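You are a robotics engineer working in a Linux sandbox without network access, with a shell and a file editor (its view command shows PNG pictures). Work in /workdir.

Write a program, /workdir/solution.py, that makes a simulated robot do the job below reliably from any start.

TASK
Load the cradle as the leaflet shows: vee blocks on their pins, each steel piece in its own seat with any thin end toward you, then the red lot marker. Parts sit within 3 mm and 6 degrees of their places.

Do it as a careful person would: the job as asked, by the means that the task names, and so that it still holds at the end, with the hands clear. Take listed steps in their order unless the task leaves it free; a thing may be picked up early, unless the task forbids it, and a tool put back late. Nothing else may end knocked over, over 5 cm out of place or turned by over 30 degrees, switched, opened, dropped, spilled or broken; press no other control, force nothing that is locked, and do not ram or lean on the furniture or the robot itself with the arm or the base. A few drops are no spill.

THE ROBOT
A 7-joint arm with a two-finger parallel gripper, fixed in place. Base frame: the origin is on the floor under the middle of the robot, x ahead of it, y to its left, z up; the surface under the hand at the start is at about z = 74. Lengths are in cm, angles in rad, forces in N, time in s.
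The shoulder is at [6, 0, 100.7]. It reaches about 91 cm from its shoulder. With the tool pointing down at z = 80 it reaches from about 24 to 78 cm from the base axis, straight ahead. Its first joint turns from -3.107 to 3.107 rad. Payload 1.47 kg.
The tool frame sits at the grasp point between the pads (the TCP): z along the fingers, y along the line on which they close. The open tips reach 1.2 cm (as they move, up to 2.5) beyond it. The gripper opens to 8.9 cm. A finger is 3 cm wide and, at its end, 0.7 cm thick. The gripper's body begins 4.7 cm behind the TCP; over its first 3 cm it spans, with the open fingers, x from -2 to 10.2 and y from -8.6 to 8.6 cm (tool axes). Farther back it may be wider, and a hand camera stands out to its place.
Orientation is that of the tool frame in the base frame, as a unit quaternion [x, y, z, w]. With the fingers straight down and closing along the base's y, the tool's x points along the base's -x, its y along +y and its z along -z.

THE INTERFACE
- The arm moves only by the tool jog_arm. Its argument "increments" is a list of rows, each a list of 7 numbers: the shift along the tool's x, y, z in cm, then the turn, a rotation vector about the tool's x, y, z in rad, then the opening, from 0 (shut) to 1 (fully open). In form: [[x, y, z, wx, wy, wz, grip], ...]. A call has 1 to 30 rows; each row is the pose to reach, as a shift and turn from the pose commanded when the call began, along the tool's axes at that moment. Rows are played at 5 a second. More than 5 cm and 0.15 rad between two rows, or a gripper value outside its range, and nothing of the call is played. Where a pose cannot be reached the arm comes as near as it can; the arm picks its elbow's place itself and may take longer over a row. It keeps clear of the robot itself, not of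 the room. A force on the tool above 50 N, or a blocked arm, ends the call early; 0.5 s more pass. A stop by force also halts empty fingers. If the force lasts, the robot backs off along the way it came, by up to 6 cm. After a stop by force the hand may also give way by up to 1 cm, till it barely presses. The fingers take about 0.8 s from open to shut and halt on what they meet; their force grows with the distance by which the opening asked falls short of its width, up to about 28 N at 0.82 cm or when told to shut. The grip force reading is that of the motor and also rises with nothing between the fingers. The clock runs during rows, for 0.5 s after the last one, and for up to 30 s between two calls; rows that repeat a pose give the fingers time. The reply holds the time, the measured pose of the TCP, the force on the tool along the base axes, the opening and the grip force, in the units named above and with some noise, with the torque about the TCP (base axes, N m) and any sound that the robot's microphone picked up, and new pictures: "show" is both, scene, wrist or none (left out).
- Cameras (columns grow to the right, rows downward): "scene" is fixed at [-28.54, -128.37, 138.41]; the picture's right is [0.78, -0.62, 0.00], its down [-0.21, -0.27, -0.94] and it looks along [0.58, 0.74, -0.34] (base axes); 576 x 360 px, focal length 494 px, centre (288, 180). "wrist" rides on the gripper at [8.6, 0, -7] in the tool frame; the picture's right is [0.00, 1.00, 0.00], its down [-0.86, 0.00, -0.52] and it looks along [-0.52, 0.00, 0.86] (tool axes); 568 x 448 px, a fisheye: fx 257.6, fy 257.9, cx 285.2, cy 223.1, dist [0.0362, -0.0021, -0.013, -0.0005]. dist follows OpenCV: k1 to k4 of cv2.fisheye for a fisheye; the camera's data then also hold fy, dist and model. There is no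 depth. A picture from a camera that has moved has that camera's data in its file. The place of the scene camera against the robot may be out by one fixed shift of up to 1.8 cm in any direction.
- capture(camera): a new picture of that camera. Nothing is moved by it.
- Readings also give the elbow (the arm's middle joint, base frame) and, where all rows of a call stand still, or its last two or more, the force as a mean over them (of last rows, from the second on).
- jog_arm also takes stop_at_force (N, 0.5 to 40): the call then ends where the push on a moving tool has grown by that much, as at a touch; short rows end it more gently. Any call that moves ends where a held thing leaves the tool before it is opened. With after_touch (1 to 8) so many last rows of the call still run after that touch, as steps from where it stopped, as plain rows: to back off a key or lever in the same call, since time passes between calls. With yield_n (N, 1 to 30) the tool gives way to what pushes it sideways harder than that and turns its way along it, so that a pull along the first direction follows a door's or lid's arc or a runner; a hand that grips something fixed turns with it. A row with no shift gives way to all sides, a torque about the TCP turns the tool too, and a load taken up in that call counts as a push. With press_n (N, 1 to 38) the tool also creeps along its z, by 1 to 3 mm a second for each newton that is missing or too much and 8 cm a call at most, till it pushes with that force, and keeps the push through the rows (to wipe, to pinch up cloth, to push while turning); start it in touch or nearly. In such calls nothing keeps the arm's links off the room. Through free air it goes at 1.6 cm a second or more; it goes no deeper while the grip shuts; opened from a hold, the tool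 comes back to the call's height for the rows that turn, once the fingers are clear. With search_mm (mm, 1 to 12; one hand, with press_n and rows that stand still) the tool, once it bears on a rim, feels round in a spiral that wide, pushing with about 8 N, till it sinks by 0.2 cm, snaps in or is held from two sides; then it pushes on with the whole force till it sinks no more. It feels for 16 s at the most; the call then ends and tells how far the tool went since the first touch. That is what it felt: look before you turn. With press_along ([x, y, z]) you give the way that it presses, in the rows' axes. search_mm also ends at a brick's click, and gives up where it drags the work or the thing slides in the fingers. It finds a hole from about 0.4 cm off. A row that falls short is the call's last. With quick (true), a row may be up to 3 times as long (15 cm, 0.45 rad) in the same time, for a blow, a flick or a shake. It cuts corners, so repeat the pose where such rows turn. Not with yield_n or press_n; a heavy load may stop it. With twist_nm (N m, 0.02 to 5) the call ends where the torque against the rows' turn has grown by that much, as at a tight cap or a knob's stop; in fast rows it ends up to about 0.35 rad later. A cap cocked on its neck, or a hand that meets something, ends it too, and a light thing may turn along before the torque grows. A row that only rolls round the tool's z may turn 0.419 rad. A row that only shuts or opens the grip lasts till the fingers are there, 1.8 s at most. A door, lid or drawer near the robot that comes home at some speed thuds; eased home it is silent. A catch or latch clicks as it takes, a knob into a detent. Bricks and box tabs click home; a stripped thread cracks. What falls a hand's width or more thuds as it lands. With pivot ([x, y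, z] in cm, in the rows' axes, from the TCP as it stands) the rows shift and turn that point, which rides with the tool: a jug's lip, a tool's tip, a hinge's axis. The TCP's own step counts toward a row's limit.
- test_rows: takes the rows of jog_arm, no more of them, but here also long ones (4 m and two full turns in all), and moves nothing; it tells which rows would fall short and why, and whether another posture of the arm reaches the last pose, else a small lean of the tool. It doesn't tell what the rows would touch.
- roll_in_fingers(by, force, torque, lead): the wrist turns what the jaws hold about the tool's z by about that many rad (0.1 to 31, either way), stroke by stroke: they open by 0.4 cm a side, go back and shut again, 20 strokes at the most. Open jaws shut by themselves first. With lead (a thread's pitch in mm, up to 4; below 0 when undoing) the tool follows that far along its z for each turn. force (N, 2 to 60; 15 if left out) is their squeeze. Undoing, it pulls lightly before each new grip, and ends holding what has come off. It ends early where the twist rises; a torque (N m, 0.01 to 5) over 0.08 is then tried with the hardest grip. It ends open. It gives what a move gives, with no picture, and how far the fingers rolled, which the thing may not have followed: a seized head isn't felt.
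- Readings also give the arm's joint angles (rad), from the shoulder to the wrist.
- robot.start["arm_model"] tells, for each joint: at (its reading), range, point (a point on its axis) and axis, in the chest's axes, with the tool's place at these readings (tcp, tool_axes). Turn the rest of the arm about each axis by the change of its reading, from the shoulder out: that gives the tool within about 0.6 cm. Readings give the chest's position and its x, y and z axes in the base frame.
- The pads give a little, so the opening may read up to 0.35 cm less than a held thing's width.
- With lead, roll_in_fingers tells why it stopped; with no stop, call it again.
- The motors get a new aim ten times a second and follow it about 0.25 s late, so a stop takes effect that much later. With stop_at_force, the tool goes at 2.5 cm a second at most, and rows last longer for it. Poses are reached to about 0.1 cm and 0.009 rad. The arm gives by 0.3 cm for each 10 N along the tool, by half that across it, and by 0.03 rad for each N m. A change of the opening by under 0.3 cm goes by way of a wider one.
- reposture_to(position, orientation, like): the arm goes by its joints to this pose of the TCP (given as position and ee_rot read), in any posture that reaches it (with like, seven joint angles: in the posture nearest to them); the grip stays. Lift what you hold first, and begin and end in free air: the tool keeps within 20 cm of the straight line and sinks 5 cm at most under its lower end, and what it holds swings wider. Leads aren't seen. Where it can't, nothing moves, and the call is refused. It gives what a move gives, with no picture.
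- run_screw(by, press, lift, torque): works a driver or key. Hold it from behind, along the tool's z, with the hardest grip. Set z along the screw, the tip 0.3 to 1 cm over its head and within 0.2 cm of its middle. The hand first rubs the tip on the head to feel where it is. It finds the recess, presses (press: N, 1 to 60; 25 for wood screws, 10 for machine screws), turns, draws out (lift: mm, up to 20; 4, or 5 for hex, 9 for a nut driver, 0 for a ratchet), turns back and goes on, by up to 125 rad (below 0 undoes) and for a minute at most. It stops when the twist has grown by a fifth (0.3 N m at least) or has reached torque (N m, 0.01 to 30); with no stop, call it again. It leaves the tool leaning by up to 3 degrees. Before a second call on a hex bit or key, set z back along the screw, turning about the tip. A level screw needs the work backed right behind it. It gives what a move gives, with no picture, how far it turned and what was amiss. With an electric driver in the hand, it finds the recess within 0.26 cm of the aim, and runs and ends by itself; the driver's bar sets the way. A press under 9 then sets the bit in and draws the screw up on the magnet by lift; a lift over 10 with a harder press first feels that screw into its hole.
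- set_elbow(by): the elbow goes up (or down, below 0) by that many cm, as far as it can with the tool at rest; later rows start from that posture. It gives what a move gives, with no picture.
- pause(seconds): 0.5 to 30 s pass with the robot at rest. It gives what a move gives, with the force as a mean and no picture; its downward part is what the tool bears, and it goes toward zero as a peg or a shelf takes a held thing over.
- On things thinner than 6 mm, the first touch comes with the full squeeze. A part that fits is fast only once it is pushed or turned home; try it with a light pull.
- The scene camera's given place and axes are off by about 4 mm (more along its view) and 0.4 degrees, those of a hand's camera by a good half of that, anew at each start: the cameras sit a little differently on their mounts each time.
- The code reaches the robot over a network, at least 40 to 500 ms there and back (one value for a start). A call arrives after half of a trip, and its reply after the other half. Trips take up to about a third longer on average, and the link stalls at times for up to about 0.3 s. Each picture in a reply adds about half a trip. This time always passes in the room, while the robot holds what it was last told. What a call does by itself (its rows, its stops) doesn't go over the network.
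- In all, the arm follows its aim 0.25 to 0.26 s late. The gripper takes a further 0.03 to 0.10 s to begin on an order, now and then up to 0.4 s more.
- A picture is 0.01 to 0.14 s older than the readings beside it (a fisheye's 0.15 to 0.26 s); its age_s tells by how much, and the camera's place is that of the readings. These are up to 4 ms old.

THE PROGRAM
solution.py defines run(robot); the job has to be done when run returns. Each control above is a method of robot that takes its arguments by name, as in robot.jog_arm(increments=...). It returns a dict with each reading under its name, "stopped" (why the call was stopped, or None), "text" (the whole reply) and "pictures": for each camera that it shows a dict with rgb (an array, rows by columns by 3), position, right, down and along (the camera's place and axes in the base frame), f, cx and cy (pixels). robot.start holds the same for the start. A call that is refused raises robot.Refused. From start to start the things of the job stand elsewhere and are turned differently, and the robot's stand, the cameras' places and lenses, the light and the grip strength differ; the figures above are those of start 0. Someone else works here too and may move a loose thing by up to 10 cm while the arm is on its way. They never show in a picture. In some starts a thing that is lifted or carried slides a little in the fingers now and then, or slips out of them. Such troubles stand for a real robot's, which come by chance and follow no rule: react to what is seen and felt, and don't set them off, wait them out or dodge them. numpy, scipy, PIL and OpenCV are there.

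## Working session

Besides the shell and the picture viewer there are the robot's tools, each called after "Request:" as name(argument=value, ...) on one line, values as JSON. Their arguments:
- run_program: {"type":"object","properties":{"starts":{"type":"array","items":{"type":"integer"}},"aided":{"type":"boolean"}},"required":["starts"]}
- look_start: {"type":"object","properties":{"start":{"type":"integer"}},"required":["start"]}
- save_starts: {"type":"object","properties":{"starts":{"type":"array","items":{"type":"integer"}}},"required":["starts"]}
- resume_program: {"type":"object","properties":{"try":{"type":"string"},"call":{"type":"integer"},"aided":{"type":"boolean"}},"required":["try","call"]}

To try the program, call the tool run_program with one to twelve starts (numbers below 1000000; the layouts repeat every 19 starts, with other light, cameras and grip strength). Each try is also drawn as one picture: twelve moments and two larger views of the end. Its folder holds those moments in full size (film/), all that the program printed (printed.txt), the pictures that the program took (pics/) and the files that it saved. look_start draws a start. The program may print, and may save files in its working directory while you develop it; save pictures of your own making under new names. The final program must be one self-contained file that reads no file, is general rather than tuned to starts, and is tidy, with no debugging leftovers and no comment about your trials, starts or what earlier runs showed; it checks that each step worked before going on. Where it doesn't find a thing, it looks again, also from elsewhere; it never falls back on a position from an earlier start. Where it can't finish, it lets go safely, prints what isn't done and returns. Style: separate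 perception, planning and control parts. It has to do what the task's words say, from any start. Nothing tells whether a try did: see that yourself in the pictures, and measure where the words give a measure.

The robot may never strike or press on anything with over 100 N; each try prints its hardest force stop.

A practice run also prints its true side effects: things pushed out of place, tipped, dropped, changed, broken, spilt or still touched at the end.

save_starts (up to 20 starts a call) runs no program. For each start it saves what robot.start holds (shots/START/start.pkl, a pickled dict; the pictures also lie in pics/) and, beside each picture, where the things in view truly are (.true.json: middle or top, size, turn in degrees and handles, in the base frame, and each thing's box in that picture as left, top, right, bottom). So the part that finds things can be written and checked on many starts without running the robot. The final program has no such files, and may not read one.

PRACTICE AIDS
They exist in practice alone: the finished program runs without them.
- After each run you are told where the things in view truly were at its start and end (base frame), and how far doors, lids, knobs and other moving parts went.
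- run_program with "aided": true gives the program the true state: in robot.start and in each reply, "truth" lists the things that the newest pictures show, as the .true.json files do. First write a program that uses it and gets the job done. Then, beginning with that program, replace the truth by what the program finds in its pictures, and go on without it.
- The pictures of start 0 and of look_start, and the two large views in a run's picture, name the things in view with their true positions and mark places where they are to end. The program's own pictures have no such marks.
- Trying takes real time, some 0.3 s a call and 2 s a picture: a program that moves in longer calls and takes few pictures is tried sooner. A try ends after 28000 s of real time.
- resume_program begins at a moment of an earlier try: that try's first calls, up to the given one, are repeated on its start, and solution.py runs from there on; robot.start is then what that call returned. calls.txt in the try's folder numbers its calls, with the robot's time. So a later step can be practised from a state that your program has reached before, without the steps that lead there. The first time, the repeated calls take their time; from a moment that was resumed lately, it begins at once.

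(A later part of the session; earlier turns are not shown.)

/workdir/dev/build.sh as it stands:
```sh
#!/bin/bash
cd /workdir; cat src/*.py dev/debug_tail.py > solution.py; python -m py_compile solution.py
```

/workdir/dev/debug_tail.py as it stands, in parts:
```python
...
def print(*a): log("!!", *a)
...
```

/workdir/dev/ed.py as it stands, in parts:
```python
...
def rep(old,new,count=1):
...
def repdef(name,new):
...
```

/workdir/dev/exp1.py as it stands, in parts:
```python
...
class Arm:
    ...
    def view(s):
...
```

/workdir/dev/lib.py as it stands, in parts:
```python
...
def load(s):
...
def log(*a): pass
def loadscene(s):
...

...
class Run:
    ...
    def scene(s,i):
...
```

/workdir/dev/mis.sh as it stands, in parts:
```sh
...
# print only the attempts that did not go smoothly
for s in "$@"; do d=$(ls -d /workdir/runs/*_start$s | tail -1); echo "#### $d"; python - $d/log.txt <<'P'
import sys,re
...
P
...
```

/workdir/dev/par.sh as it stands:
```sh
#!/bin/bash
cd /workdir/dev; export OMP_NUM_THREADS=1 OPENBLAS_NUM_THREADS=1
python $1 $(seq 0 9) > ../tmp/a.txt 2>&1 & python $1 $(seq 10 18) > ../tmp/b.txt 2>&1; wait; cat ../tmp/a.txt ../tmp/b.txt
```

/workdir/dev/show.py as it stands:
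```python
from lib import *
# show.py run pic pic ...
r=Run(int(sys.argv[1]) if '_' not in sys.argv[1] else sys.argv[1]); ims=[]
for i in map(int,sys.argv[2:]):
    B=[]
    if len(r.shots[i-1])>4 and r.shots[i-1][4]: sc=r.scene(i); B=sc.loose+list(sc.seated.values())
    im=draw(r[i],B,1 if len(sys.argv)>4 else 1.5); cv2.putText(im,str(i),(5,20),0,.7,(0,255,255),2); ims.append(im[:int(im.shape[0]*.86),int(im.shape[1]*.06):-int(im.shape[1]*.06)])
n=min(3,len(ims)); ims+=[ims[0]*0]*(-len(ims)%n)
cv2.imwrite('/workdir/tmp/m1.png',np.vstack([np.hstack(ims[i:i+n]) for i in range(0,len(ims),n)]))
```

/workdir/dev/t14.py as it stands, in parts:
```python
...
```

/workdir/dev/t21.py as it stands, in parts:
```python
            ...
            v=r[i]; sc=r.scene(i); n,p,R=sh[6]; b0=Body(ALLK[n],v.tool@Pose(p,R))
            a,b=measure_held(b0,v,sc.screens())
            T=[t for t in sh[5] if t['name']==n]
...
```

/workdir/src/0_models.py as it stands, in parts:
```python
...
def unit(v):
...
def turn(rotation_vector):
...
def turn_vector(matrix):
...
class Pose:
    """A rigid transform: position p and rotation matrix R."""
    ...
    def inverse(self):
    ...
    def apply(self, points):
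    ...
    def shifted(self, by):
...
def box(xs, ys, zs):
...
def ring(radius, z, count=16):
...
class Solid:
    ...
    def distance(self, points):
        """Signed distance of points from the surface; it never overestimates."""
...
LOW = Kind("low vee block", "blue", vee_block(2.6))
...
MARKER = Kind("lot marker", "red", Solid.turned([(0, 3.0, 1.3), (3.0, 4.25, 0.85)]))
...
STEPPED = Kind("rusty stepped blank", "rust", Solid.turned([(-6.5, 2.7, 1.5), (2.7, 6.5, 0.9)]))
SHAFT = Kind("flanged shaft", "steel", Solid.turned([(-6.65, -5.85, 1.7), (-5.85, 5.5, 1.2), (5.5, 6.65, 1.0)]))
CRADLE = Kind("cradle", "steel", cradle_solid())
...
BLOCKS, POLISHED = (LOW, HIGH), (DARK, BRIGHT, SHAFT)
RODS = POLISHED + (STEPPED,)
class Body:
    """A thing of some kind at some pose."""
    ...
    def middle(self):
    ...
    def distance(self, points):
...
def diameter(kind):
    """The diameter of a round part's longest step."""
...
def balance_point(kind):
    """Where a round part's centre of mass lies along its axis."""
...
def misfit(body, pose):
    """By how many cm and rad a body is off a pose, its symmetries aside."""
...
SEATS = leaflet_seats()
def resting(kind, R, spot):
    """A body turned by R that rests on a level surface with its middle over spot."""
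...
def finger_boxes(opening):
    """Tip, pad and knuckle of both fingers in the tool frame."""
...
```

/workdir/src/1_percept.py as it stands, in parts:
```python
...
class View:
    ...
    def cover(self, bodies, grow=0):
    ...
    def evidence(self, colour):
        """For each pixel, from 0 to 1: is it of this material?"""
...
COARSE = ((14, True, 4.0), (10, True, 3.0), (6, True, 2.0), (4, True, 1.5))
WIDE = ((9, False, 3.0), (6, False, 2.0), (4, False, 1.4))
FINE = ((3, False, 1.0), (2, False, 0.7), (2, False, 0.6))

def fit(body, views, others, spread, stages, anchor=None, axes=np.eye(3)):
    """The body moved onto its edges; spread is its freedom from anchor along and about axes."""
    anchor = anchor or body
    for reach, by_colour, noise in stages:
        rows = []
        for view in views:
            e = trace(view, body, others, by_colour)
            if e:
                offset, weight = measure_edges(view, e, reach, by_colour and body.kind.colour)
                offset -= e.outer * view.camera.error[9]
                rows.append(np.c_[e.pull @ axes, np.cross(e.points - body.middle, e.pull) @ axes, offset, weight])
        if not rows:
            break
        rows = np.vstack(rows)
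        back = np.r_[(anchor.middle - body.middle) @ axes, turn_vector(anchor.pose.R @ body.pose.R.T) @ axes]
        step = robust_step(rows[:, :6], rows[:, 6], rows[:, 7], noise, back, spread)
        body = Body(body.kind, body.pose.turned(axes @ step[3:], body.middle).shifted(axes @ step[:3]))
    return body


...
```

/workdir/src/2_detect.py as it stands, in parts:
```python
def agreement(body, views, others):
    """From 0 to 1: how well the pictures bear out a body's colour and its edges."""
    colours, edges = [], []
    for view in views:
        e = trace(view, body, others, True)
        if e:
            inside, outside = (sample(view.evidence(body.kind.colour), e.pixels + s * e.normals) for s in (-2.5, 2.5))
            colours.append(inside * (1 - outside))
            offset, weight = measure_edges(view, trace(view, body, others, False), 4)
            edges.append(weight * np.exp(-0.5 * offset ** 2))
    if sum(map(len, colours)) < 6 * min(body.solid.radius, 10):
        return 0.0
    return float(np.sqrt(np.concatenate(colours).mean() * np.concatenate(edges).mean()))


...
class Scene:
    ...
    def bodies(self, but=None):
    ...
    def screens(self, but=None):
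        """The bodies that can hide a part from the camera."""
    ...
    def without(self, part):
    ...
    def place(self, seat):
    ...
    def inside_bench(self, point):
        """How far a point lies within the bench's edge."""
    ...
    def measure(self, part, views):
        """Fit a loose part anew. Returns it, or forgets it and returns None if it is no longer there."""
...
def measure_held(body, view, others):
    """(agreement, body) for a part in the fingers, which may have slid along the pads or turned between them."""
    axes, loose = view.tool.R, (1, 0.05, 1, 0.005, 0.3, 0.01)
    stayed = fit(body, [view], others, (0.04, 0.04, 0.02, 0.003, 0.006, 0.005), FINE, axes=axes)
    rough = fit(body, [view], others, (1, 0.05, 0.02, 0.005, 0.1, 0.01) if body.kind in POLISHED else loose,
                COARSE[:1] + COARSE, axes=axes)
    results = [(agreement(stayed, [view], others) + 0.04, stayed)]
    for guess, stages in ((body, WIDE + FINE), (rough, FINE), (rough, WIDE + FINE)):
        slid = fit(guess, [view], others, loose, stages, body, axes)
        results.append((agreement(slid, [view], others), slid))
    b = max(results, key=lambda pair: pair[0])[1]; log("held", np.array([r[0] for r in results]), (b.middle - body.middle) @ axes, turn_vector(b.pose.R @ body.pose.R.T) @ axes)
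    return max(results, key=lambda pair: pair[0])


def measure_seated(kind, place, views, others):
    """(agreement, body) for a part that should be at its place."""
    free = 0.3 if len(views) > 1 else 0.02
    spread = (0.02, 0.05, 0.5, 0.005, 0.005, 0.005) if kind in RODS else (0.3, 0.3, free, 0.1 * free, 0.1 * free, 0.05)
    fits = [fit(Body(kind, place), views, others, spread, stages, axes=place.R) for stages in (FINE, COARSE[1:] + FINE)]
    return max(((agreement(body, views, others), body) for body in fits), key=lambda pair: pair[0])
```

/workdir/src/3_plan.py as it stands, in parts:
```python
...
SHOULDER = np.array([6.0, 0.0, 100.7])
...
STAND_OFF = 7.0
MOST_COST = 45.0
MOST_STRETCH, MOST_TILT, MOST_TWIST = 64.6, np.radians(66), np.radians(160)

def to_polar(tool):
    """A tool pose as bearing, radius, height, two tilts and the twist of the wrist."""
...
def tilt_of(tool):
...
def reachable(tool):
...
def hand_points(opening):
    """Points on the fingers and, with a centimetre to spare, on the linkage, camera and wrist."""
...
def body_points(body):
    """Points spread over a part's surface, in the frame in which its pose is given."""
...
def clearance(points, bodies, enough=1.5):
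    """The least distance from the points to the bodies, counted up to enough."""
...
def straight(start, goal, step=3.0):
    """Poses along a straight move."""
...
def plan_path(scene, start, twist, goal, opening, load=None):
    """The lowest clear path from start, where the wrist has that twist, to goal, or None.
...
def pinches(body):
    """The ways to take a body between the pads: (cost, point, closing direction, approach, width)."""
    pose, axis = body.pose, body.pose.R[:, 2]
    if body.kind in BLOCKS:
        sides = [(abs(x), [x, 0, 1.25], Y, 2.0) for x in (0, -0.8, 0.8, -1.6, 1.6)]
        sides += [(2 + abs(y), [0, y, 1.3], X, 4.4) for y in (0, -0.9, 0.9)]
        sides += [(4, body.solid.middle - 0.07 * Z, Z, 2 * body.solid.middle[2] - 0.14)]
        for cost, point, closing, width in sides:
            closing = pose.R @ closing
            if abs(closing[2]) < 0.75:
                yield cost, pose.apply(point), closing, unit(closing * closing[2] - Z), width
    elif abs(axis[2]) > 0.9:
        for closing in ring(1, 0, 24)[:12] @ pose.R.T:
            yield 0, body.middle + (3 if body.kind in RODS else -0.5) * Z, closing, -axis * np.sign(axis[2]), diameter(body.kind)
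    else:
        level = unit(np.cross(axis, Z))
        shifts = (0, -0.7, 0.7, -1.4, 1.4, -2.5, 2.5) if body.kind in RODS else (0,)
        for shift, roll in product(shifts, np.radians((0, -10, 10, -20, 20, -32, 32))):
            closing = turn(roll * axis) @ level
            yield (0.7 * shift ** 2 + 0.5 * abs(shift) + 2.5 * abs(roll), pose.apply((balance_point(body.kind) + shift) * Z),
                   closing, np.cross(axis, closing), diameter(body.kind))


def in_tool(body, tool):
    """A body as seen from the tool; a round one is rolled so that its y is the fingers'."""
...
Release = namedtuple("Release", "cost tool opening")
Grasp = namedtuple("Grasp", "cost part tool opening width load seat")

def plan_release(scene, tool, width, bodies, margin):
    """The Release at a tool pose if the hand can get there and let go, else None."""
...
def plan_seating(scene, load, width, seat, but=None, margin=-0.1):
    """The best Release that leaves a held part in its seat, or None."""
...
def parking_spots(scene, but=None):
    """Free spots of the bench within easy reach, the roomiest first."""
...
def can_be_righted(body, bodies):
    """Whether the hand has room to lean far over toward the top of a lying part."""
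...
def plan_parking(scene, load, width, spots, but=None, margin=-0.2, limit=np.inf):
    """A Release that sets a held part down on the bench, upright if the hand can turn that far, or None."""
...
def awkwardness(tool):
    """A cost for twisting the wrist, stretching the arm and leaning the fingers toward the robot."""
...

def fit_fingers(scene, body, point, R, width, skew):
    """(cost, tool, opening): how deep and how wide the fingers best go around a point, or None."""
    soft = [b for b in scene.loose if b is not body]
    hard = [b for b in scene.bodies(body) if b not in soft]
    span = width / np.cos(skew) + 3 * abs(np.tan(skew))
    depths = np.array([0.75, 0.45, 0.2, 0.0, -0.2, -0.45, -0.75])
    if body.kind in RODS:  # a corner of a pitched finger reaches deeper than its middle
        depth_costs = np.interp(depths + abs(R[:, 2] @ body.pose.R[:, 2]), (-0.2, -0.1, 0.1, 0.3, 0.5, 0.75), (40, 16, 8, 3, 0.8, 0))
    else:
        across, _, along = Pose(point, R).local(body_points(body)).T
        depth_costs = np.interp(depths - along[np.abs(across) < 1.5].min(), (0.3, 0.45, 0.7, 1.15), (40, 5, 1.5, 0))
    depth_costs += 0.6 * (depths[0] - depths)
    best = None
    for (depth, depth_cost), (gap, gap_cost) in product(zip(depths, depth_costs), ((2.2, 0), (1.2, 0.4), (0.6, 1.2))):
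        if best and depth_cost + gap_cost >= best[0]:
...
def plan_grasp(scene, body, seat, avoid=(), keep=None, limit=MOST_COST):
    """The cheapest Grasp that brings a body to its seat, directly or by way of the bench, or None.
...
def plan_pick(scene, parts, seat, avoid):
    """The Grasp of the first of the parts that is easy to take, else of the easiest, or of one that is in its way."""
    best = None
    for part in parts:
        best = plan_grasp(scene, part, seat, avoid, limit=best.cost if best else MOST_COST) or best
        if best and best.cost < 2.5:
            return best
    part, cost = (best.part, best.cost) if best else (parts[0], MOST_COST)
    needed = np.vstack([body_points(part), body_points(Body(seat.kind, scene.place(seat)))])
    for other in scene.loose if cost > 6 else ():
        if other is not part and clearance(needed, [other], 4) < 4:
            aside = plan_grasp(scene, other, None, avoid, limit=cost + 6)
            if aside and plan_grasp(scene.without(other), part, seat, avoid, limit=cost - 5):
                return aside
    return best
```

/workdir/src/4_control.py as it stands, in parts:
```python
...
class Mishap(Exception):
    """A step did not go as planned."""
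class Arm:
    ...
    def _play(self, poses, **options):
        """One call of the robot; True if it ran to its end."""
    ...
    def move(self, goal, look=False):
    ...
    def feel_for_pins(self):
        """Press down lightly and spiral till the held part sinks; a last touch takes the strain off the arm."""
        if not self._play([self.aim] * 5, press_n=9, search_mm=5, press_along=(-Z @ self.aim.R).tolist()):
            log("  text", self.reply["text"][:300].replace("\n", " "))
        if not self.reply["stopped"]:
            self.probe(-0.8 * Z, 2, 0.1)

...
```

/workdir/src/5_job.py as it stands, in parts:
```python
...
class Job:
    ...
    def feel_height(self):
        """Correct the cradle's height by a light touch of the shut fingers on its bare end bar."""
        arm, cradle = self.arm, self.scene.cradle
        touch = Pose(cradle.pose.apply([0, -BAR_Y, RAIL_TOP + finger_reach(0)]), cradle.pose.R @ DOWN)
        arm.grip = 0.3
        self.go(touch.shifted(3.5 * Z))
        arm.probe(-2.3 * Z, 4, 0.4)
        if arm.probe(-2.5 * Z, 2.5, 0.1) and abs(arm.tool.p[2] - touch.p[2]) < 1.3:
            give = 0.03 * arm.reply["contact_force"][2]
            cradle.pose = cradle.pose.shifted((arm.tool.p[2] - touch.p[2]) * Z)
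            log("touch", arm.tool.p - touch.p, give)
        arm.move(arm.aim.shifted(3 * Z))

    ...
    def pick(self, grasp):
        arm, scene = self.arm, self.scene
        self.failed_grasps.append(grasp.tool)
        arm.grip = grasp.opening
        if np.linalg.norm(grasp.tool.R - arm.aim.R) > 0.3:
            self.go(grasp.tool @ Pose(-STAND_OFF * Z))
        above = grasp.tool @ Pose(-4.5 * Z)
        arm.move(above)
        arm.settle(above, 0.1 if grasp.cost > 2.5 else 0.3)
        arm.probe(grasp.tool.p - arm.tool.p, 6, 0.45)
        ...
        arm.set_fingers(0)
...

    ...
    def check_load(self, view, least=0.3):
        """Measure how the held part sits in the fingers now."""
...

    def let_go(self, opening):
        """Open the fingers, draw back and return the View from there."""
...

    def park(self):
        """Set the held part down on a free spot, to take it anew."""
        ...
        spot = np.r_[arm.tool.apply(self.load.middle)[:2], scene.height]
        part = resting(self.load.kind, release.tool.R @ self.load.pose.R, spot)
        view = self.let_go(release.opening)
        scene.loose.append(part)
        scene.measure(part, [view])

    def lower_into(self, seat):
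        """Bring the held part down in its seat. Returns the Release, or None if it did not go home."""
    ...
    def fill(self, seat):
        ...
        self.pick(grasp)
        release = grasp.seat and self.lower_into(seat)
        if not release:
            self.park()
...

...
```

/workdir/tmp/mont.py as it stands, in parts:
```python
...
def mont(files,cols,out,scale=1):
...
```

View /workdir/tmp/m1.png

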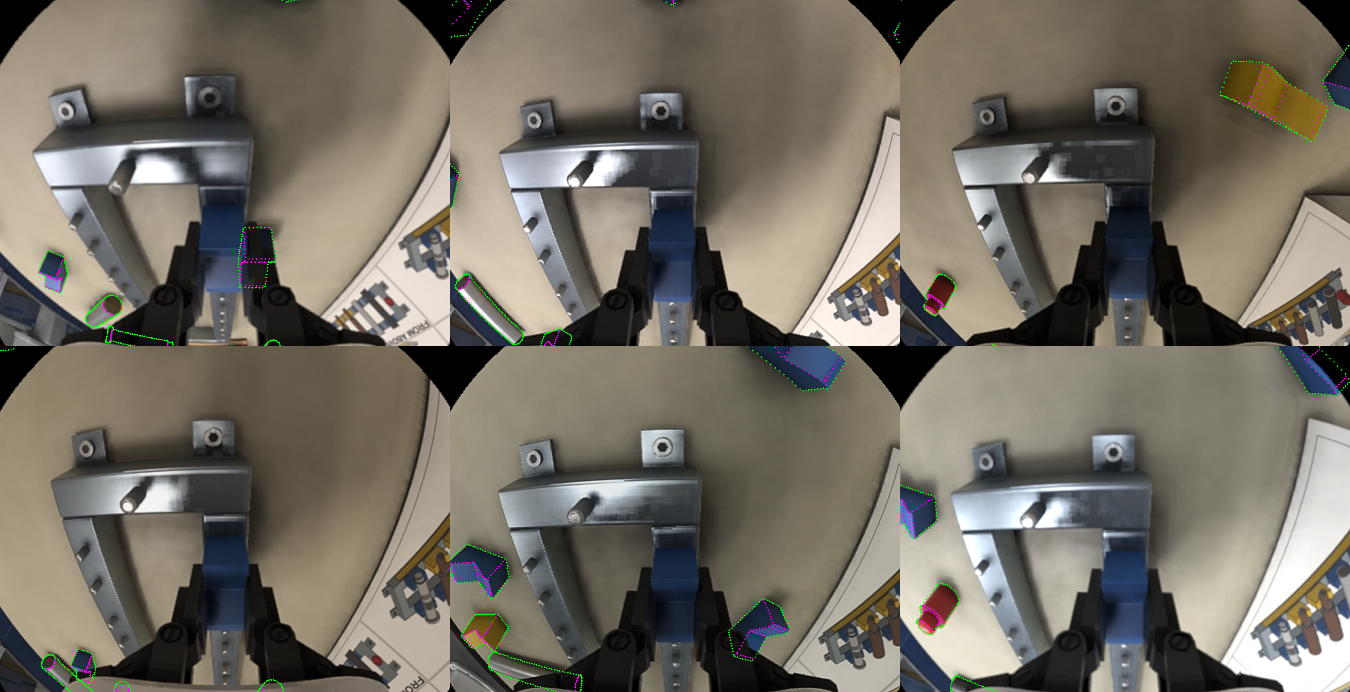

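```bash
cd /workdir/dev && python - <<'E'
from ed import *
rep("    if sum(map(len, colours)) < 6 * min(body.solid.radius, 10):","    if sum(map(len, colours)) < least * min(body.solid.radius, 10):")
rep('''def agreement(body, views, others):
    """From 0 to 1: how well the pictures bear out a body's colour and its edges."""''','''def agreement(body, views, others, least=6):
    """From 0 to 1: how well the pictures bear out a body's colour and its edges.

    It is 0 where fewer than least outline points for each cm of the body's size are in view.
    """''')
rep("agreement(stayed, [view], others)","agreement(stayed, [view], others, 1.5)")
rep("agreement(slid, [view], others)","agreement(slid, [view], others, 1.5)")
rep("    return max(((agreement(body, views, others), body) for body in fits), key=lambda pair: pair[0])","    return max(((agreement(body, views, others, 1.5), body) for body in fits), key=lambda pair: pair[0])")
rep("    free = 0.3 if len(views) > 1 else 0.02\n","    others, free = [b for b in others if b.kind is not CRADLE], 0.3 if len(views) > 1 else 0.02\n")
rep('''self.reply["text"][:300]''','''self.reply["text"][-160:]''')
rep('''            give = 0.03 * arm.reply["contact_force"][2]
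''','')
rep('''log("touch", arm.tool.p - touch.p, give)''','''log("touch", arm.tool.p - touch.p)''')
E
./build.sh
cat > t26.py <<'E'
from lib import *
import re
for s in (9,12,14,16,5,7):
    r=Run(s); out=[]
    for l in open(r.dir+'/log.txt'):
        if '==' in l: seat=next(q for q in SEATS if q.name in l)
        if ' home ' in l and len(out)<14:
            i=int(l[1:l.index(']')]); sc=r.scene(i); a,b=measure_seated(LOW,sc.place(seat),[r[i]],sc.screens()); out.append(np.r_[a,b.pose.p-sc.place(seat).p])
    print(s,np.min(out,0),np.max(out,0))
sc,V,th=loadscene(3)
for seat in SEATS[:6]:
    sc.loose.remove(min((b for b in sc.loose if b.kind is LOW),key=lambda b:np.linalg.norm(b.middle-sc.cradle.pose.p))); sc.seated[seat]=Body(LOW,sc.place(seat))
b=resting(LOW,turn(np.pi/2*X),parking_spots(sc)[0]); sc.loose.append(b); print(b.middle,b.pose.R[:,2],can_be_righted(b,sc.bodies(b)))
for c,point,closing,approach,w in list(pinches(b))[:3]:
  for side,pitch in product((1,-1),np.radians((-30,30,-56,56,-62,62))):
    a=turn(pitch*closing)@approach; R=np.c_[np.cross(side*closing,a),side*closing,a]
    if a@b.pose.R[:,2]>0: continue
    f=fit_fingers(sc,b,point,R,w,0)
    if f: L=in_tool(b,f[1]); r=plan_parking(sc,L,w,parking_spots(sc,b),b,.15); print(c,side,pitch.round(2),reachable(f[1]),f[0],L.middle,r and r.cost)
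E
python t26.py
```

```text
9 [ 0.537  0.022 -0.105 -0.001] [0.713 0.074 0.003 0.002]
12 [ 0.622  0.022 -0.108 -0.001] [ 0.688  0.072 -0.047  0.001]
14 [ 0.542 -0.034 -0.108 -0.001] [0.676 0.026 0.014 0.001]
16 [ 0.586 -0.035 -0.104 -0.001] [0.746 0.014 0.032 0.001]
5 [ 0.637 -0.002 -0.103 -0.001] [ 0.759  0.068 -0.03   0.002]
7 [ 0.674  0.051 -0.135  0.001] [ 0.739  0.088 -0.055  0.002]
[69.123 20.198 75.146] [ 0. -1.  0.] False
```

```bash
cd /workdir/dev && python - <<'E'
s=open('t26.py').read()
s=s[:s.index('import re')]+s[s.index('sc,V,th=loadscene'):]
s=s.replace("print(b.middle,b.pose.R[:,2]","g=plan_grasp(sc,b,SEATS[6]); sc.loose.remove(b); b=Body(LOW,plan_parking(sc,g.load,g.width,parking_spots(sc)).tool@g.load.pose); sc.loose.append(b); print(b.middle,b.pose.R[:,2]")
s+="    else: print(c,side,pitch.round(2),None)\n"
open('t26.py','w').write(s)
E
python t26.py
```

```text
[33.125 18.157 75.146] [-0.866  0.5    0.   ] True
2 1 0.52 True 0.44999999999999996 [0.    0.    2.357] 12.82246703344044
2 1 0.98 None
2 1 1.08 None
2 -1 0.52 True 0.44999999999999996 [-0.    -0.     2.357] 12.82246703344044
2 -1 0.98 None
2 -1 1.08 None
2.9 1 0.52 None
2.9 1 0.98 None
2.9 1 1.08 None
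2.9 -1 0.52 None
2.9 -1 0.98 None
2.9 -1 1.08 None
2.9 1 0.52 True 0.0 [-0.45   0.     2.386] 12.82246703344044
2.9 1 0.98 True 0.0 [-0.746  0.     2.11 ] 14.865840685365221
2.9 1 1.08 True 0.0 [-0.795  0.     2.029] 15.51284808499068
2.9 -1 0.52 True 0.0 [ 0.45  -0.     2.386] 12.82246703344044
2.9 -1 0.98 None
2.9 -1 1.08 None
```

```bash
cd /workdir/dev && python - <<'E'
from ed import *
rep('''        sides = [(abs(x), [x, 0, 1.25], Y, 2.0) for x in (0, -0.8, 0.8, -1.6, 1.6)]
        sides += [(2 + abs(y), [0, y, 1.3], X, 4.4) for y in (0, -0.9, 0.9)]
''','''        sides = [(abs(x) + up, [x, 0, 1.25 + up], Y, 2.0) for x, up in product((0, -0.8, 0.8, -1.6, 1.6), (0, 0.6))]
        sides += [(2 + abs(y) + up, [0, y, 1.25 + up], X, 4.4) for y, up in product((0, -0.8, 0.8), (0, 0.7))]
''')
rep("if body.kind in RODS else (0,)","if body.kind in RODS else (0, 0.5)")
E
./build.sh; ./par.sh t24.py | grep -E 'NONE|\]$|^3 '; ./par.sh t14.py
```

```text
3 side -0.1: [c20.0 w4.4 t0 2s] [c13.4 w4.4 t56 3s] seated
3 upside -1.0: [c25.6 w4.4 t56 6s] [c13.8 w4.4 t56 3s] seated
3 end 0.0: [c18.0 w2.0 t0 7s] [c4.5 w2.0 t62 5s] seated
3 hside 0.4: [c20.0 w4.4 t0 1s] [c6.7 w4.4 t56 2s] seated
3 marker 1.0: [c18.1 w2.6 t0 1s] [c4.3 w2.6 t56 3s] seated
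3 ring 0.6: [c27.9 w2.5 t12 9s] [c13.4 w4.4 t56 3s] seated
3 ringup 1.0: [c28.0 w2.0 t0 33s] [c21.5 w2.0 t62 15s] [c4.7 w2.0 t62 7s] seated
Traceback (most recent call last):
  File "/workdir/dev/t14.py", line 11, in <module>
    if g.direct:
       ^^^^^^^^
AttributeError: 'Grasp' object has no attribute 'direct'
Traceback (most recent call last):
  File "/workdir/dev/t14.py", line 11, in <module>
    if g.direct:
       ^^^^^^^^
AttributeError: 'Grasp' object has no attribute 'direct'
```

Request:
run_program(starts=[16], aided=true)

```text
start 16: the program ran to its end; ended at 737 s after 272 calls; force stops 0; side effects: none; picture: runs/016_start16/film.png
truly, at the start (base frame, cm): low vee block middle [39.1, 9.6, 75.3], turned 110.0 degrees; low vee block middle [42.6, 23.7, 75.3], turned -179.0 degrees; low vee block middle [31.9, 13.4, 75.3], turned 51.0 degrees; low vee block middle [50.8, 7.9, 75.3], turned 50.0 degrees; low vee block middle [28.3, -2.2, 75.3], turned -123.0 degrees; low vee block middle [49.0, 14.4, 75.3], turned 89.0 degrees; low vee block middle [35.2, -26.2, 75.3], turned 71.0 degrees; high vee block middle [73.3, 8.3, 75.6], turned -7.0 degrees; high vee block middle [68.2, 20.9, 75.6], turned -63.0 degrees; low vee block middle [57.8, -11.4, 75.3], turned 143.0 degrees; lot marker middle [43.8, 15.4, 76.2], turned -103.0 degrees; dark round blank middle [58.1, -35.8, 75.4], turned -10.0 degrees; bright round blank middle [28.8, -33.4, 75.3], turned -174.0 degrees; rusty stepped blank middle [61.6, -65.4, 75.5], turned 104.0 degrees; rusty stepped blank middle [71.4, -47.8, 75.5], turned -95.0 degrees; flanged shaft middle [36.8, -37.6, 75.4], turned 161.0 degrees
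truly, at the end (base frame, cm): low vee block middle [53.3, -33.4, 77.7], turned -90.0 degrees; low vee block middle [44.9, -33.4, 77.7], turned -90.0 degrees; low vee block middle [44.9, -14.8, 77.7], turned 90.0 degrees; low vee block middle [53.3, -21.0, 77.7], turned 90.0 degrees; low vee block middle [53.3, -27.2, 77.7], turned -90.0 degrees; low vee block middle [44.9, -8.6, 77.7], turned 90.0 degrees; low vee block middle [53.3, -14.8, 77.7], turned -90.0 degrees; high vee block middle [44.9, -27.2, 78.0], turned -90.0 degrees; high vee block middle [44.9, -21.0, 78.0], turned 90.0 degrees; lot marker middle [49.1, -4.0, 78.6], turned -20.0 degrees; dark round blank middle [49.1, -8.6, 79.6], turned 90.0 degrees; bright round blank middle [49.1, -14.8, 79.5], turned -90.0 degrees; rusty stepped blank middle [49.1, -27.2, 79.7], turned 90.0 degrees; rusty stepped blank middle [49.0, -21.0, 79.7], turned -90.0 degrees; flanged shaft middle [49.3, -33.4, 79.4], turned -90.0 degrees; leaflet middle [74.7, -16.1, 87.3], turned -92.0 degrees
2 mishaps; [126] !! The cradle is loaded.
```

```bash
cd /workdir; dev/mis.sh 16 | head -90
```

```text
#### /workdir/runs/016_start16
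[80] == rusty for seat 4 495.1
[83] measure rusty 0.89 [ 0.1 -0.07 -0.02]
[83] grasp rusty 19.5 [-0.9 83.62 77.21 0.47 -0.63 0.64] 7.2 3.0 at [ 12.6 -44.4 1.5] up [-1. 0 0 ] in [1.24 0 3.69]
[84] measure rusty 0.86 [-0.03 0.03 0 ]
[84] off [ 0.29 -0.03 0.45] [-0.01 0 0 ] 3.09 [-1.068, 1.415, 0.279, 0.604, 0.499, 0.625, -1.192]
[84] shut 3.09 [0.8, -0.4, 3.0] [ 0.34 0.04 -0.19]
[85] held [0.07 0.07 0.07 0.07] [ 0.28 -0.01 0.26] [ 0 0 0 ]
[85] !! it has slipped in the fingers
[104] == lot marker for the end pin 634.1
[109] measure lot marker 0.89 [ 0.03 0.01 0 ]
[109] grasp lot marker 0.0 [ 0.39 40.97 77.31 0 0 -0.13] 4.8 2.6 at [-5.3 36.4 2.1] up [0 0 1.] in [0 0 1.22]
[110] measure lot marker 0.71 [-0.06 -0.03 0 ]
[110] shut 2.61 [-0.4, 0.2, -0.1] [ 0.02 -0.03 0.05]
[111] held [0.04 0.03 0.24 0.1 ] [ 0.52 0 0.44] [ 0 0.19 0 ]
[111] !! it has slipped in the fingers
```

```bash
cd /workdir/dev; grep -A4 '!! ' ../runs/016*/log.txt | cut -c1-140; grep -m2 text ../runs/016*/log.txt; python show.py 16 84 85 87 110 111 113
```

```text
[85] !! rusty stepped blank for seat 4: it has slipped in the fingers
[85] == rusty stepped blank for seat 4 529.4
[86] held [0.09 0.1  0.19 0.2 ] [-0.52  0.01 -0.34] [ 0.    0.05 -0.  ]
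[86] park 1.6 [ 0.21 50.25 77.84  0.72 -0.15  1.36] [-0.11 -0.04 -0.95]
[87] measure rusty stepped blank 0.38 [ 0.02 -0.05  0.  ]
--
[111] !! lot marker for the end pin: it has slipped in the fingers
[111] == lot marker for the end pin 668.7
[112] held [0.08 0.04 0.08 0.08] [-0. -0. -0.] [-0.  0. -0.]
[112] park 0.0 [ 0.28 47.1  77.26  0.   -0.01  0.24] [-0.    0.07  2.11]
[113] measure lot marker 0.9 [ 1.85  1.22 -0.  ]
--
[126] !! The cradle is loaded.
[126] cpu 51
[39]   text 0, 0.0, 0.0], [0.0, 1.0, 0.0], [0.0, 0.0, 1.0]] stopped in row 5: it sank and bears again, or is held from two sides; the commanded pose is now the measured one
```

View /workdir/tmp/m1.png

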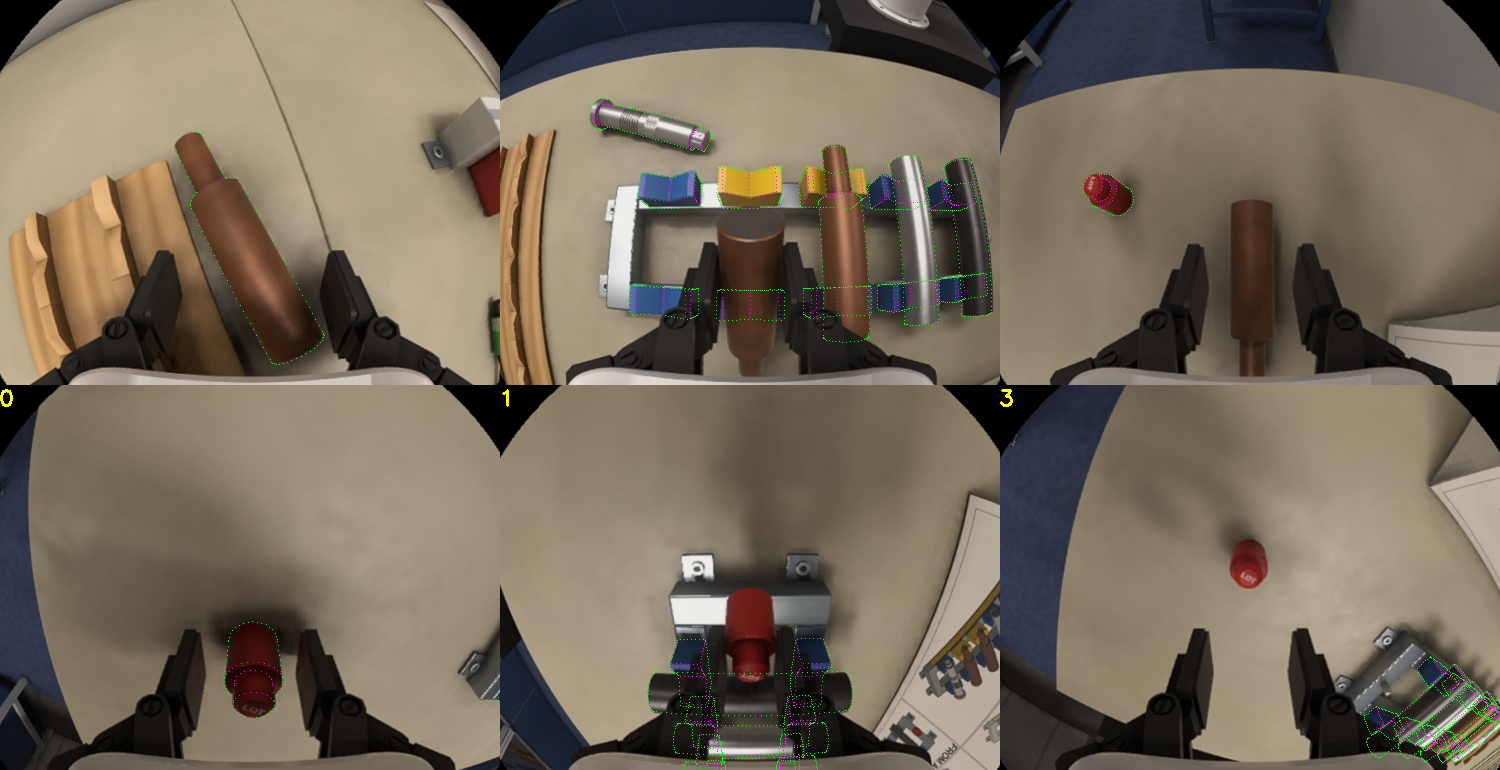

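```bash
cd /workdir/dev && python - <<'E'
from ed import *
repdef("measure_held",'''
def sweep_pads(body, view, others):
    """The poses between the pads, however far from the expected one, that cover most of a held body's colour."""
    gain = (view.evidence(body.kind.colour) - 0.5) * view.usable
    gain = np.where(view.cover([b for b in others if b.kind.colour == body.kind.colour], 2), np.minimum(gain, 0.1), gain)
    axes, pads = view.tool.R, view.tool.apply(box((-1.3, 0, 1.3), [0], (0, 1.2, 2.3)))
    turned = [body.pose.turned(angle * axes[:, 1], body.middle) for angle in np.radians(np.arange(0, 360, 12))]
    guesses = [Body(body.kind, pose.shifted(axes @ shift))
               for pose, shift in product(turned, box(np.linspace(-3, 3, 9), [0], np.linspace(-1.5, 3, 7)))]
    return sorted((g for g in guesses if g.distance(pads).min() < -0.3), key=lambda g: -gain[view.cover([g])].sum())[:12]


def measure_held(body, view, others):
    """(agreement, body) for a part in the fingers, which may have slid along the pads or turned between them."""
    def fitted(guess, spread, stages, bonus=0.0):
        result = fit(guess, [view], others, spread, stages, axes=view.tool.R)
        return agreement(result, [view], others, 1.5) + bonus, result

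    loose = (1, 0.05, 1, 0.005, 0.3, 0.01)
    by_colour = (1, 0.05, 0.02, 0.005, 0.1, 0.01) if body.kind in POLISHED else loose
    rough = fitted(body, by_colour, COARSE[:1] + COARSE)[1]
    results = [fitted(body, (0.04, 0.04, 0.02, 0.003, 0.006, 0.005), FINE, 0.04), fitted(body, loose, WIDE + FINE),
               fitted(rough, loose, FINE), fitted(rough, loose, WIDE + FINE)]
    score, best = max(results, key=lambda pair: pair[0])
    if score < 0.55 or misfit(best, body.pose)[0] > 0.5:
        results += [fitted(fitted(guess, by_colour, COARSE)[1], loose, WIDE[1:] + FINE, -0.03 * misfit(guess, body.pose)[1])
                    for guess in sweep_pads(body, view, others)]
    a, b = max(results, key=lambda pair: pair[0]); axes = view.tool.R; log("held", np.array([results[0][0], score, a]), (b.middle - body.middle) @ axes, round((turn_vector(b.pose.R @ body.pose.R.T) @ axes)[1], 2))
    return max(results, key=lambda pair: pair[0])
''')
rep('''def fit(body, views, others, spread, stages, anchor=None, axes=np.eye(3)):
    """The body moved onto its edges; spread is its freedom from anchor along and about axes."""
    anchor = anchor or body''','''def fit(body, views, others, spread, stages, axes=np.eye(3)):
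    """The body moved onto its edges; spread is its freedom along and about axes."""
    anchor = body''')
rep('''Grasp = namedtuple("Grasp", "cost part tool opening width load seat")''','''Grasp = namedtuple("Grasp", "cost part tool opening width load seat drag")''')
rep('''    else:
        level = unit(np.cross(axis, Z))
        shifts = (0, -0.7, 0.7, -1.4, 1.4, -2.5, 2.5) if body.kind in RODS else (0, 0.5)
        for shift, roll in product(shifts, np.radians((0, -10, 10, -20, 20, -32, 32))):
            closing = turn(roll * axis) @ level
            yield (0.7 * shift ** 2 + 0.5 * abs(shift) + 2.5 * abs(roll), pose.apply((balance_point(body.kind) + shift) * Z),
                   closing, np.cross(axis, closing), diameter(body.kind))
''','''    else:
        for shift in (0, -0.7, 0.7, -1.4, 1.4, -2.5, 2.5) if body.kind in RODS else (0, 0.5):
            yield from round_pinches(body, balance_point(body.kind) + shift, 1.5 * shift ** 2 + 0.3 * abs(shift))


def round_pinches(body, place, cost):
    """The pinches of a lying round part at one place along its axis."""
    axis = body.pose.R[:, 2]
    width = 2 * max(radius for z0, z1, radius in body.solid.steps if z0 - 1.7 < place < z1 + 1.7)
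    for roll in np.radians((0, -10, 10, -20, 20, -32, 32)):
        closing = turn(roll * axis) @ unit(np.cross(axis, Z))
        yield cost + 2.5 * abs(roll), body.pose.apply(place * Z), closing, np.cross(axis, closing), width
''')
rep("def fit_fingers(scene, body, point, R, width, skew):","def fit_fingers(scene, body, point, R, width, skew, lifting):")
rep('''    if body.kind in RODS:  # a corner''','''    if not lifting:
        depth_costs = np.interp(depths, (-0.75, -0.45, 0.3), (8, 2, 0))
    elif body.kind in RODS:  # a corner''')
repdef("plan_grasp",'''
def best_grasp(scene, body, ways_to_pinch, sequel, lifting, bias, limit):
    """The cheapest Grasp under a limit and its Release, or (None, None).

    sequel(tool, load, width, budget) plans the Release; bias(tool) is an extra cost.
    """
    pitches = np.radians((0, -12, 12, -22, 22, -30, 30, -36, 36, -45, 45, -56, 56, -62, 62))
    ways = [(pinch[0] + 1.5 * abs(pitch) + (10 if body.kind in RODS else 4) * abs(skew), pinch, side, pitch, skew)
            for pinch, side, pitch, skew in product(ways_to_pinch, (1, -1), pitches, np.radians((0, -15, 15, -28, 28)))
            if skew == 0 or (body.kind is not MARKER and abs(skew) * pinch[4] < 1.5)]
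    best = None, None
    for cost, (_, point, closing, approach, width), side, pitch, skew in sorted(ways, key=lambda way: way[0]):
        if cost >= limit:
            break
        approach = turn(pitch * closing) @ approach
        R = turn(skew * Z) @ np.c_[np.cross(side * closing, approach), side * closing, approach]
        rough = Pose(point - 2.6 * R[:, 2], R)
        if not reachable(rough):
            continue
        cost += awkwardness(rough) + bias(rough)
        fingers = cost < limit and fit_fingers(scene, body, point, R, width, skew, lifting)
        if not fingers or cost + fingers[0] >= limit:
            continue
        cost, tool, opening = cost + fingers[0], *fingers[1:]
        load = in_tool(body, tool.turned(-skew * Z, point))
        release = sequel(tool, load, width, limit - cost)
        if release and cost + release.cost < limit:
            limit = cost + release.cost
            best = Grasp(limit, body, tool, opening, width, load, None, None), release
    return best


def plan_lift(scene, body, seat, bias, limit):
    """The Grasp that brings a body to its seat, directly or by way of the bench; with no seat, aside."""
    spots = parking_spots(scene, body) if limit > DETOUR else []

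    def set_down(_, load, width, budget):
        release = seat and plan_seating(scene, load, width, seat, body, 0.15)
        if release or budget < DETOUR:
            return release
        release = plan_parking(scene, load, width, spots, body, 0.15, budget - DETOUR)
        return release and release._replace(cost=release.cost + DETOUR)

    grasp, _ = best_grasp(scene, body, pinches(body), set_down, True, bias, limit)
    return grasp and grasp._replace(seat=seat)


def easier_places(scene, rod, limit):
    """(cost, pose) of places to which a rod can be slid and from which it is easier to lift."""
    rest = scene.without(rod)
    touching = min(clearance(body_points(rod), rest.bodies()), 0.5) - 0.12
    places = []
    for direction, yaw in product(ring(1, 0, 12), (0, -0.06, 0.06)):
        direction = turn(np.arctan2(*rod.pose.R[1::-1, 2]) * Z) @ direction
        for length in range(1, 11):
            moved = Body(rod.kind, rod.pose.turned(yaw * length * Z).shifted(length * direction))
            if (clearance(body_points(moved), rest.bodies()) < touching or scene.inside_bench(moved.middle) < 5
                    or np.linalg.norm(moved.middle - SHOULDER) > max(np.linalg.norm(rod.middle - SHOULDER), 80)):
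                break
            if length in (1, 3, 6, 10):
                grasp, _ = best_grasp(rest, moved, round_pinches(moved, balance_point(rod.kind), 0.15 * length),
                                      lambda *_: Release(0, None, 0), True, lambda _: 0, limit)
                if grasp:
                    places.append((grasp.cost, moved.pose))
                    limit = min(limit, grasp.cost + 1)
    return sorted(places, key=lambda place: place[0])[:8]


def plan_drag(scene, rod, bias, limit):
    """A Grasp that slides a rod to an easier place without lifting it; it may be shallow or at an end."""
    places, bodies = easier_places(scene, rod, min(limit - 4, 10)), scene.bodies(rod)

    def slide(tool, load, width, _):
        for cost, pose in places:
            goal = pose @ load.pose.inverse()
            release = plan_release(scene, goal, width, bodies, 0.0)
            if release and all(clearance(t.apply(hand_points(round(width, 1))), bodies) > 0 for t in straight(tool, goal, 1.0)):
                return release._replace(cost=cost / 2)
        return None

    ways = [pinch for place in (0, -2, 2, -4, 4, -5.5, 5.5) for pinch in round_pinches(rod, place, 0.1 * abs(place))]
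    grasp, release = best_grasp(scene, rod, ways if places else [], slide, False, bias, limit)
    return grasp and grasp._replace(drag=release)


def plan_grasp(scene, body, seat, avoid=(), keep=None, limit=MOST_COST):
    """The best Grasp to get a body on its way to a seat, or None.

    Tool poses like those in avoid cost extra, and so do those unlike keep.
    """
    def bias(tool):
        repeats = sum(np.linalg.norm(t.p - tool.p) < 2 and np.linalg.norm(t.R - tool.R) < 0.35 for t in avoid)
        return 2.5 * repeats + (min(np.linalg.norm(keep.R - tool.R), 1.0) if keep else 0)

    lift = plan_lift(scene, body, seat, bias, limit)
    cost = lift.cost - DETOUR * (seat is None) if lift else limit
    drag = body.kind in RODS and cost > 7.5 and plan_drag(scene, body, bias, min(1.5 * cost, limit))
    return drag._replace(seat=seat) if drag else lift
''')
rep("MOST_COST = 45.0\n","EASY, DETOUR, MOST_COST = 2.5, 6.0, 45.0  # costs of a plain grasp, of setting a part down, and of the worst grasp\n")
rep("if best and best.cost < 2.5:","if best and best.cost < EASY:")
rep("for other in scene.loose if cost > 6 else ():","for other in scene.loose if cost > DETOUR else ():")
rep("limit=cost + 6)","limit=cost + DETOUR)")
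rep("0.1 if grasp.cost > 2.5","0.1 if grasp.cost > EASY")
rep('''        release = grasp.seat and self.lower_into(seat)
''','''        if grasp.drag:
            return self.drag(grasp.drag)
        if grasp.part.kind in RODS and grasp.cost > EASY:
            self.try_lift()
        release = grasp.seat and self.lower_into(seat)
''')
rep('''    def let_go(self, opening):''','''    def try_lift(self):
        """Lift a rod a little, and put it back if it swings down in the fingers."""
        arm, before, start = self.arm, self.load, self.arm.aim
        failed = self.failed_grasps
        self.check_load(arm.move(start.shifted(3.5 * Z), look=True), 0.0)
        if misfit(self.load, before.pose)[1] > 0.3:
            arm.probe(-3.5 * Z, 5, 0.3)
            self.leave(Body(before.kind, start @ before.pose), self.width + 1.0)
            self.failed_grasps = failed + failed[-1:]
            raise Mishap("it swings in the fingers")

    def let_go(self, opening):''')
rep('''        part = resting(self.load.kind, release.tool.R @ self.load.pose.R, spot)
        view = self.let_go(release.opening)
        scene.loose.append(part)
        scene.measure(part, [view])
''','''        self.leave(resting(self.load.kind, release.tool.R @ self.load.pose.R, spot), release.opening)
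''')
rep('''    def park(self):''','''    def leave(self, part, opening):
        """Let go of a part that stays loose, and note where it lies."""
        view = self.let_go(opening)
        self.scene.loose.append(part)
        self.scene.measure(part, [view])

    def drag(self, release):
        self.arm.slide(release.tool.shifted(0.1 * Z), 10, 0.4)
        log("drag", self.arm.tool.p - release.tool.p, self.arm.opening, self.arm.reply["stopped"])
        self.leave(Body(self.load.kind, self.arm.tool @ self.load.pose), release.opening)

    def park(self):''')
repdef("    probe",'''
    def slide(self, goal, force, step):
        """Move straight to the goal or till something pushes back; True if something did."""
        step = max(step, np.linalg.norm(goal.p - self.aim.p) / 28)
        return not self._play(straight(self.aim, goal, step), stop_at_force=force)

    def probe(self, shift, force, step):
        return self.slide(self.aim.shifted(shift), force, step)
''')
E
./build.sh
cat > t14.py <<'E'
from lib import *
for s in map(int,sys.argv[1:]):
    sc,V,th=loadscene(s); t0=time.time(); out=''
    for seat in SEATS:
      for k in range(5):
        parts=sorted((b for b in sc.loose if b.kind is seat.kind),key=lambda b:np.linalg.norm(b.middle-sc.place(seat).p))
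        g=plan_pick(sc,parts,seat,[])
        if not g: out+=f' | {seat.kind.name[:4]} NONE'; sc.loose.remove(parts[0]); break
        b=g.part; sc.loose.remove(b); q=to_polar(g.tool); r=g.seat and not g.drag and plan_seating(sc,g.load,g.width,seat)
        if g.cost>4 or not r: out+=f' | {b.kind.name[:4]} c{g.cost:.1f} r{q[1]:.0f} t{np.degrees(tilt_of(g.tool)):.0f} gap{g.opening-g.width:.1f} in{g.load.middle[::2].round(1)}'
        if r:
            if not plan_path(sc,g.tool,q[5],r.tool.shifted(2*Z),g.width,g.load): out+=' NOPATH'
            break
        r=g.drag or plan_parking(sc,g.load,g.width,parking_spots(sc)); sc.loose.append(Body(b.kind,r.tool@g.load.pose)); out+=f' DRAG{(sc.loose[-1].middle-b.middle).round(1)[:2]}' if g.drag else ' PARK'
      sc.seated[seat]=Body(seat.kind,sc.place(seat))
    print(s,round(time.time()-t0),out)
E
./par.sh t14.py; python t21.py 16 | head
```

```text
0 13 
1 7  | dark c5.3 r77 t18 gap2.2 in[0.  2.3]
2 16  | dark c4.8 r78 t15 gap2.2 in[3.9 2.8] DRAG[0.5 6. ]
3 4 
4 27  | brig c6.8 r69 t11 gap2.2 in[0.7 2.1] | rust c4.3 r82 t26 gap2.2 in[-1.   2.4]
5 24  | rust c5.1 r40 t10 gap0.6 in[-1.1  2. ]
6 18  | low  c5.1 r70 t22 gap2.2 in[-0.   2.8] | rust c7.1 r80 t26 gap2.2 in[-0.3  2.1]
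7 29  | low  c5.4 r74 t22 gap2.2 in[-0.   2.8] | rust c4.5 r77 t23 gap1.2 in[5.4 3.2] DRAG[1.4 5.8]
8 158  | rust c9.9 r80 t31 gap2.2 in[-4.4  5.9] DRAG[-0.8 -0.6] | rust c10.8 r80 t31 gap1.2 in[-4.4  5.9] DRAG[-0.6  0.8] | rust c9.1 r84 t35 gap2.2 in[-1.6  1.8]
9 209  | low  c9.0 r73 t36 gap3.2 in[-0.3  3.4] | dark c4.7 r76 t18 gap2.2 in[0.  2.3] | rust c6.1 r80 t23 gap2.2 in[5.4 3.6] DRAG[0.4 6. ]
10 6 
11 13  | low  c4.5 r82 t36 gap2.2 in[0.  2.3] | brig c4.2 r56 t20 gap2.2 in[0. 2.]
12 53  | rust c8.4 r75 t22 gap2.2 in[1.6 2.4] PARK | dark c6.3 r81 t23 gap2.2 in[-3.9  3.3] DRAG[-3.9  4.5]
13 30  | high c4.6 r78 t30 gap4.1 in[0.2 2.2] | dark c6.1 r57 t24 gap0.6 in[0.  2.3]
14 17  | rust c18.0 r84 t45 gap4.2 in[1.2 3.7] PARK
15 3 
16 25  | high c8.9 r65 t30 gap1.5 in[-1.3  3.9] | rust c5.5 r80 t24 gap1.2 in[-0.3  2.1] | rust c19.1 r84 t44 gap4.2 in[1.2 3.5]
17 5  | brig c7.0 r81 t28 gap3.1 in[0.  2.3] | rust c4.6 r78 t24 gap2.2 in[-1.   2.6]
18 6 
16 45 low ve 0.76 [0.06 0.07 0.1 ] [-0.04  0.08  0.2 ] -0.01
16 54 high v 0.87 [-0.03  0.01 -0.3 ] [0.1  0.03 0.03] -0.02
16 65 dark r 0.76 [-0.13  0.    0.02] [-0.02 -0.06  0.21] -0.03
16 66 dark r 0.69 [-0.04 -0.07  0.26] [-0.04 -0.07  0.26] -0.0
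16 85 rusty  0.15 [ 4.51 -0.    1.88] [ 1.82 -0.    1.8 ] -1.24
16 111 lot ma 0.78 [-0.69  0.01 -1.67] [0.02 0.   0.14] 0.38
16 112 lot ma 0.68 [-0.63 -0.02 -1.7 ] [-0.01 -0.07  0.3 ] 0.32
16 blk 23 [0.06 0.01 0.05 0.04 0.03 0.11] [0.21 0.03 0.5  0.04 0.03 0.06]
16 rod 11 [ 0.04 -0.04  0.06  0.04 -0.09  0.13] [1.3  0.05 0.53 0.52 0.04 0.49]
{'name': 'lot marker', 'centre': [49.1, -4.0, 78.6], 'size': [2.6, 2.6, 4.4], 'yaw': -19.0, 'tilt': 2, 'foot_top_z': [76.4, 80.9]}
```

```bash
cd /workdir/dev && cat >> lib.py <<'E'
def plan_view(sc,c,tools=[],extra=[],half=22,size=480):
    im=np.full((size,size,3),230,np.uint8); k=size/2/half
    px=lambda P:np.int32(np.c_[size/2-(P[:,1]-c[1])*k,size/2-(P[:,0]-c[0])*k])
    col={'blue':(200,80,0),'yellow':(0,200,220),'red':(0,0,200),'rust':(30,70,140),'steel':(120,120,120),'wood':(110,170,210),'paper':(255,255,255)}
    for b in sc.bodies():
        for p in b.solid.pieces:
            h=cv2.convexHull(px(b.pose.apply(p))); cv2.fillPoly(im,[h],col[b.kind.colour]); cv2.polylines(im,[h],True,(0,0,0))
    for b in extra:
        for p in b.solid.pieces: cv2.polylines(im,[cv2.convexHull(px(b.pose.apply(p)))],True,(0,160,0))
    for t,o in tools:
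        for p in finger_boxes(o): cv2.polylines(im,[cv2.convexHull(px(t.apply(p)))],True,(255,0,255))
    for r in (75,80,85): cv2.polylines(im,[px(ring(r,0,200)+SHOULDER)],True,(0,0,255))
    return im
E
cat > t27.py <<'E'
from lib import *
ims=[]
for s in (8,14,16):
    sc,V,th=loadscene(s); b=max((b for b in sc.loose if b.kind is STEPPED),key=lambda b:np.linalg.norm(b.middle-SHOULDER))
    sc.loose=[q for q in sc.loose if q is b or q.kind in (SHAFT,MARKER)]; t0=time.time()
    P=easier_places(sc,b,10); print(s,time.time()-t0,sc.inside_bench(b.middle),[(round(c,1),(p.p-b.pose.p)[:2].round(0)) for c,p in P])
    g=plan_drag(sc,b,lambda t:0,30); print(time.time()-t0,g and (g.cost,g.load.middle,to_polar(g.tool)))
    ims.append(plan_view(sc,b.middle,[(g.tool,g.opening)] if g else [],[Body(b.kind,p) for c,p in P[:3]]))
mont(ims,3,'../tmp/m1.png')
E
python t27.py
```

```text
8 3.381634473800659 15.900694137660176 [(np.float64(4.2), array([-2., -2.])), (np.float64(4.7), array([-2., -2.])), (np.float64(6.4), array([-1., -1.])), (np.float64(6.4), array([-1., -0.])), (np.float64(6.6), array([-3., -1.])), (np.float64(6.9), array([-1., -0.])), (np.float64(6.9), array([-1.,  0.])), (np.float64(7.0), array([-1., -0.]))]
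12.137052059173584 (np.float64(9.888490685276777), array([-4.45 , -0.   ,  5.933]), array([-0.682, 79.751, 79.083, -0.349, -0.404,  2.429]))
14 0.49329566955566406 21.64824926283227 [(np.float64(8.1), array([0., 3.])), (np.float64(8.8), array([0., 1.]))]
1.8407366275787354 None
16 2.6326613426208496 17.589292415259536 [(np.float64(8.8), array([-3., -1.])), (np.float64(8.8), array([-10.,  -2.])), (np.float64(9.8), array([-6., -1.]))]
6.698906183242798 None
```

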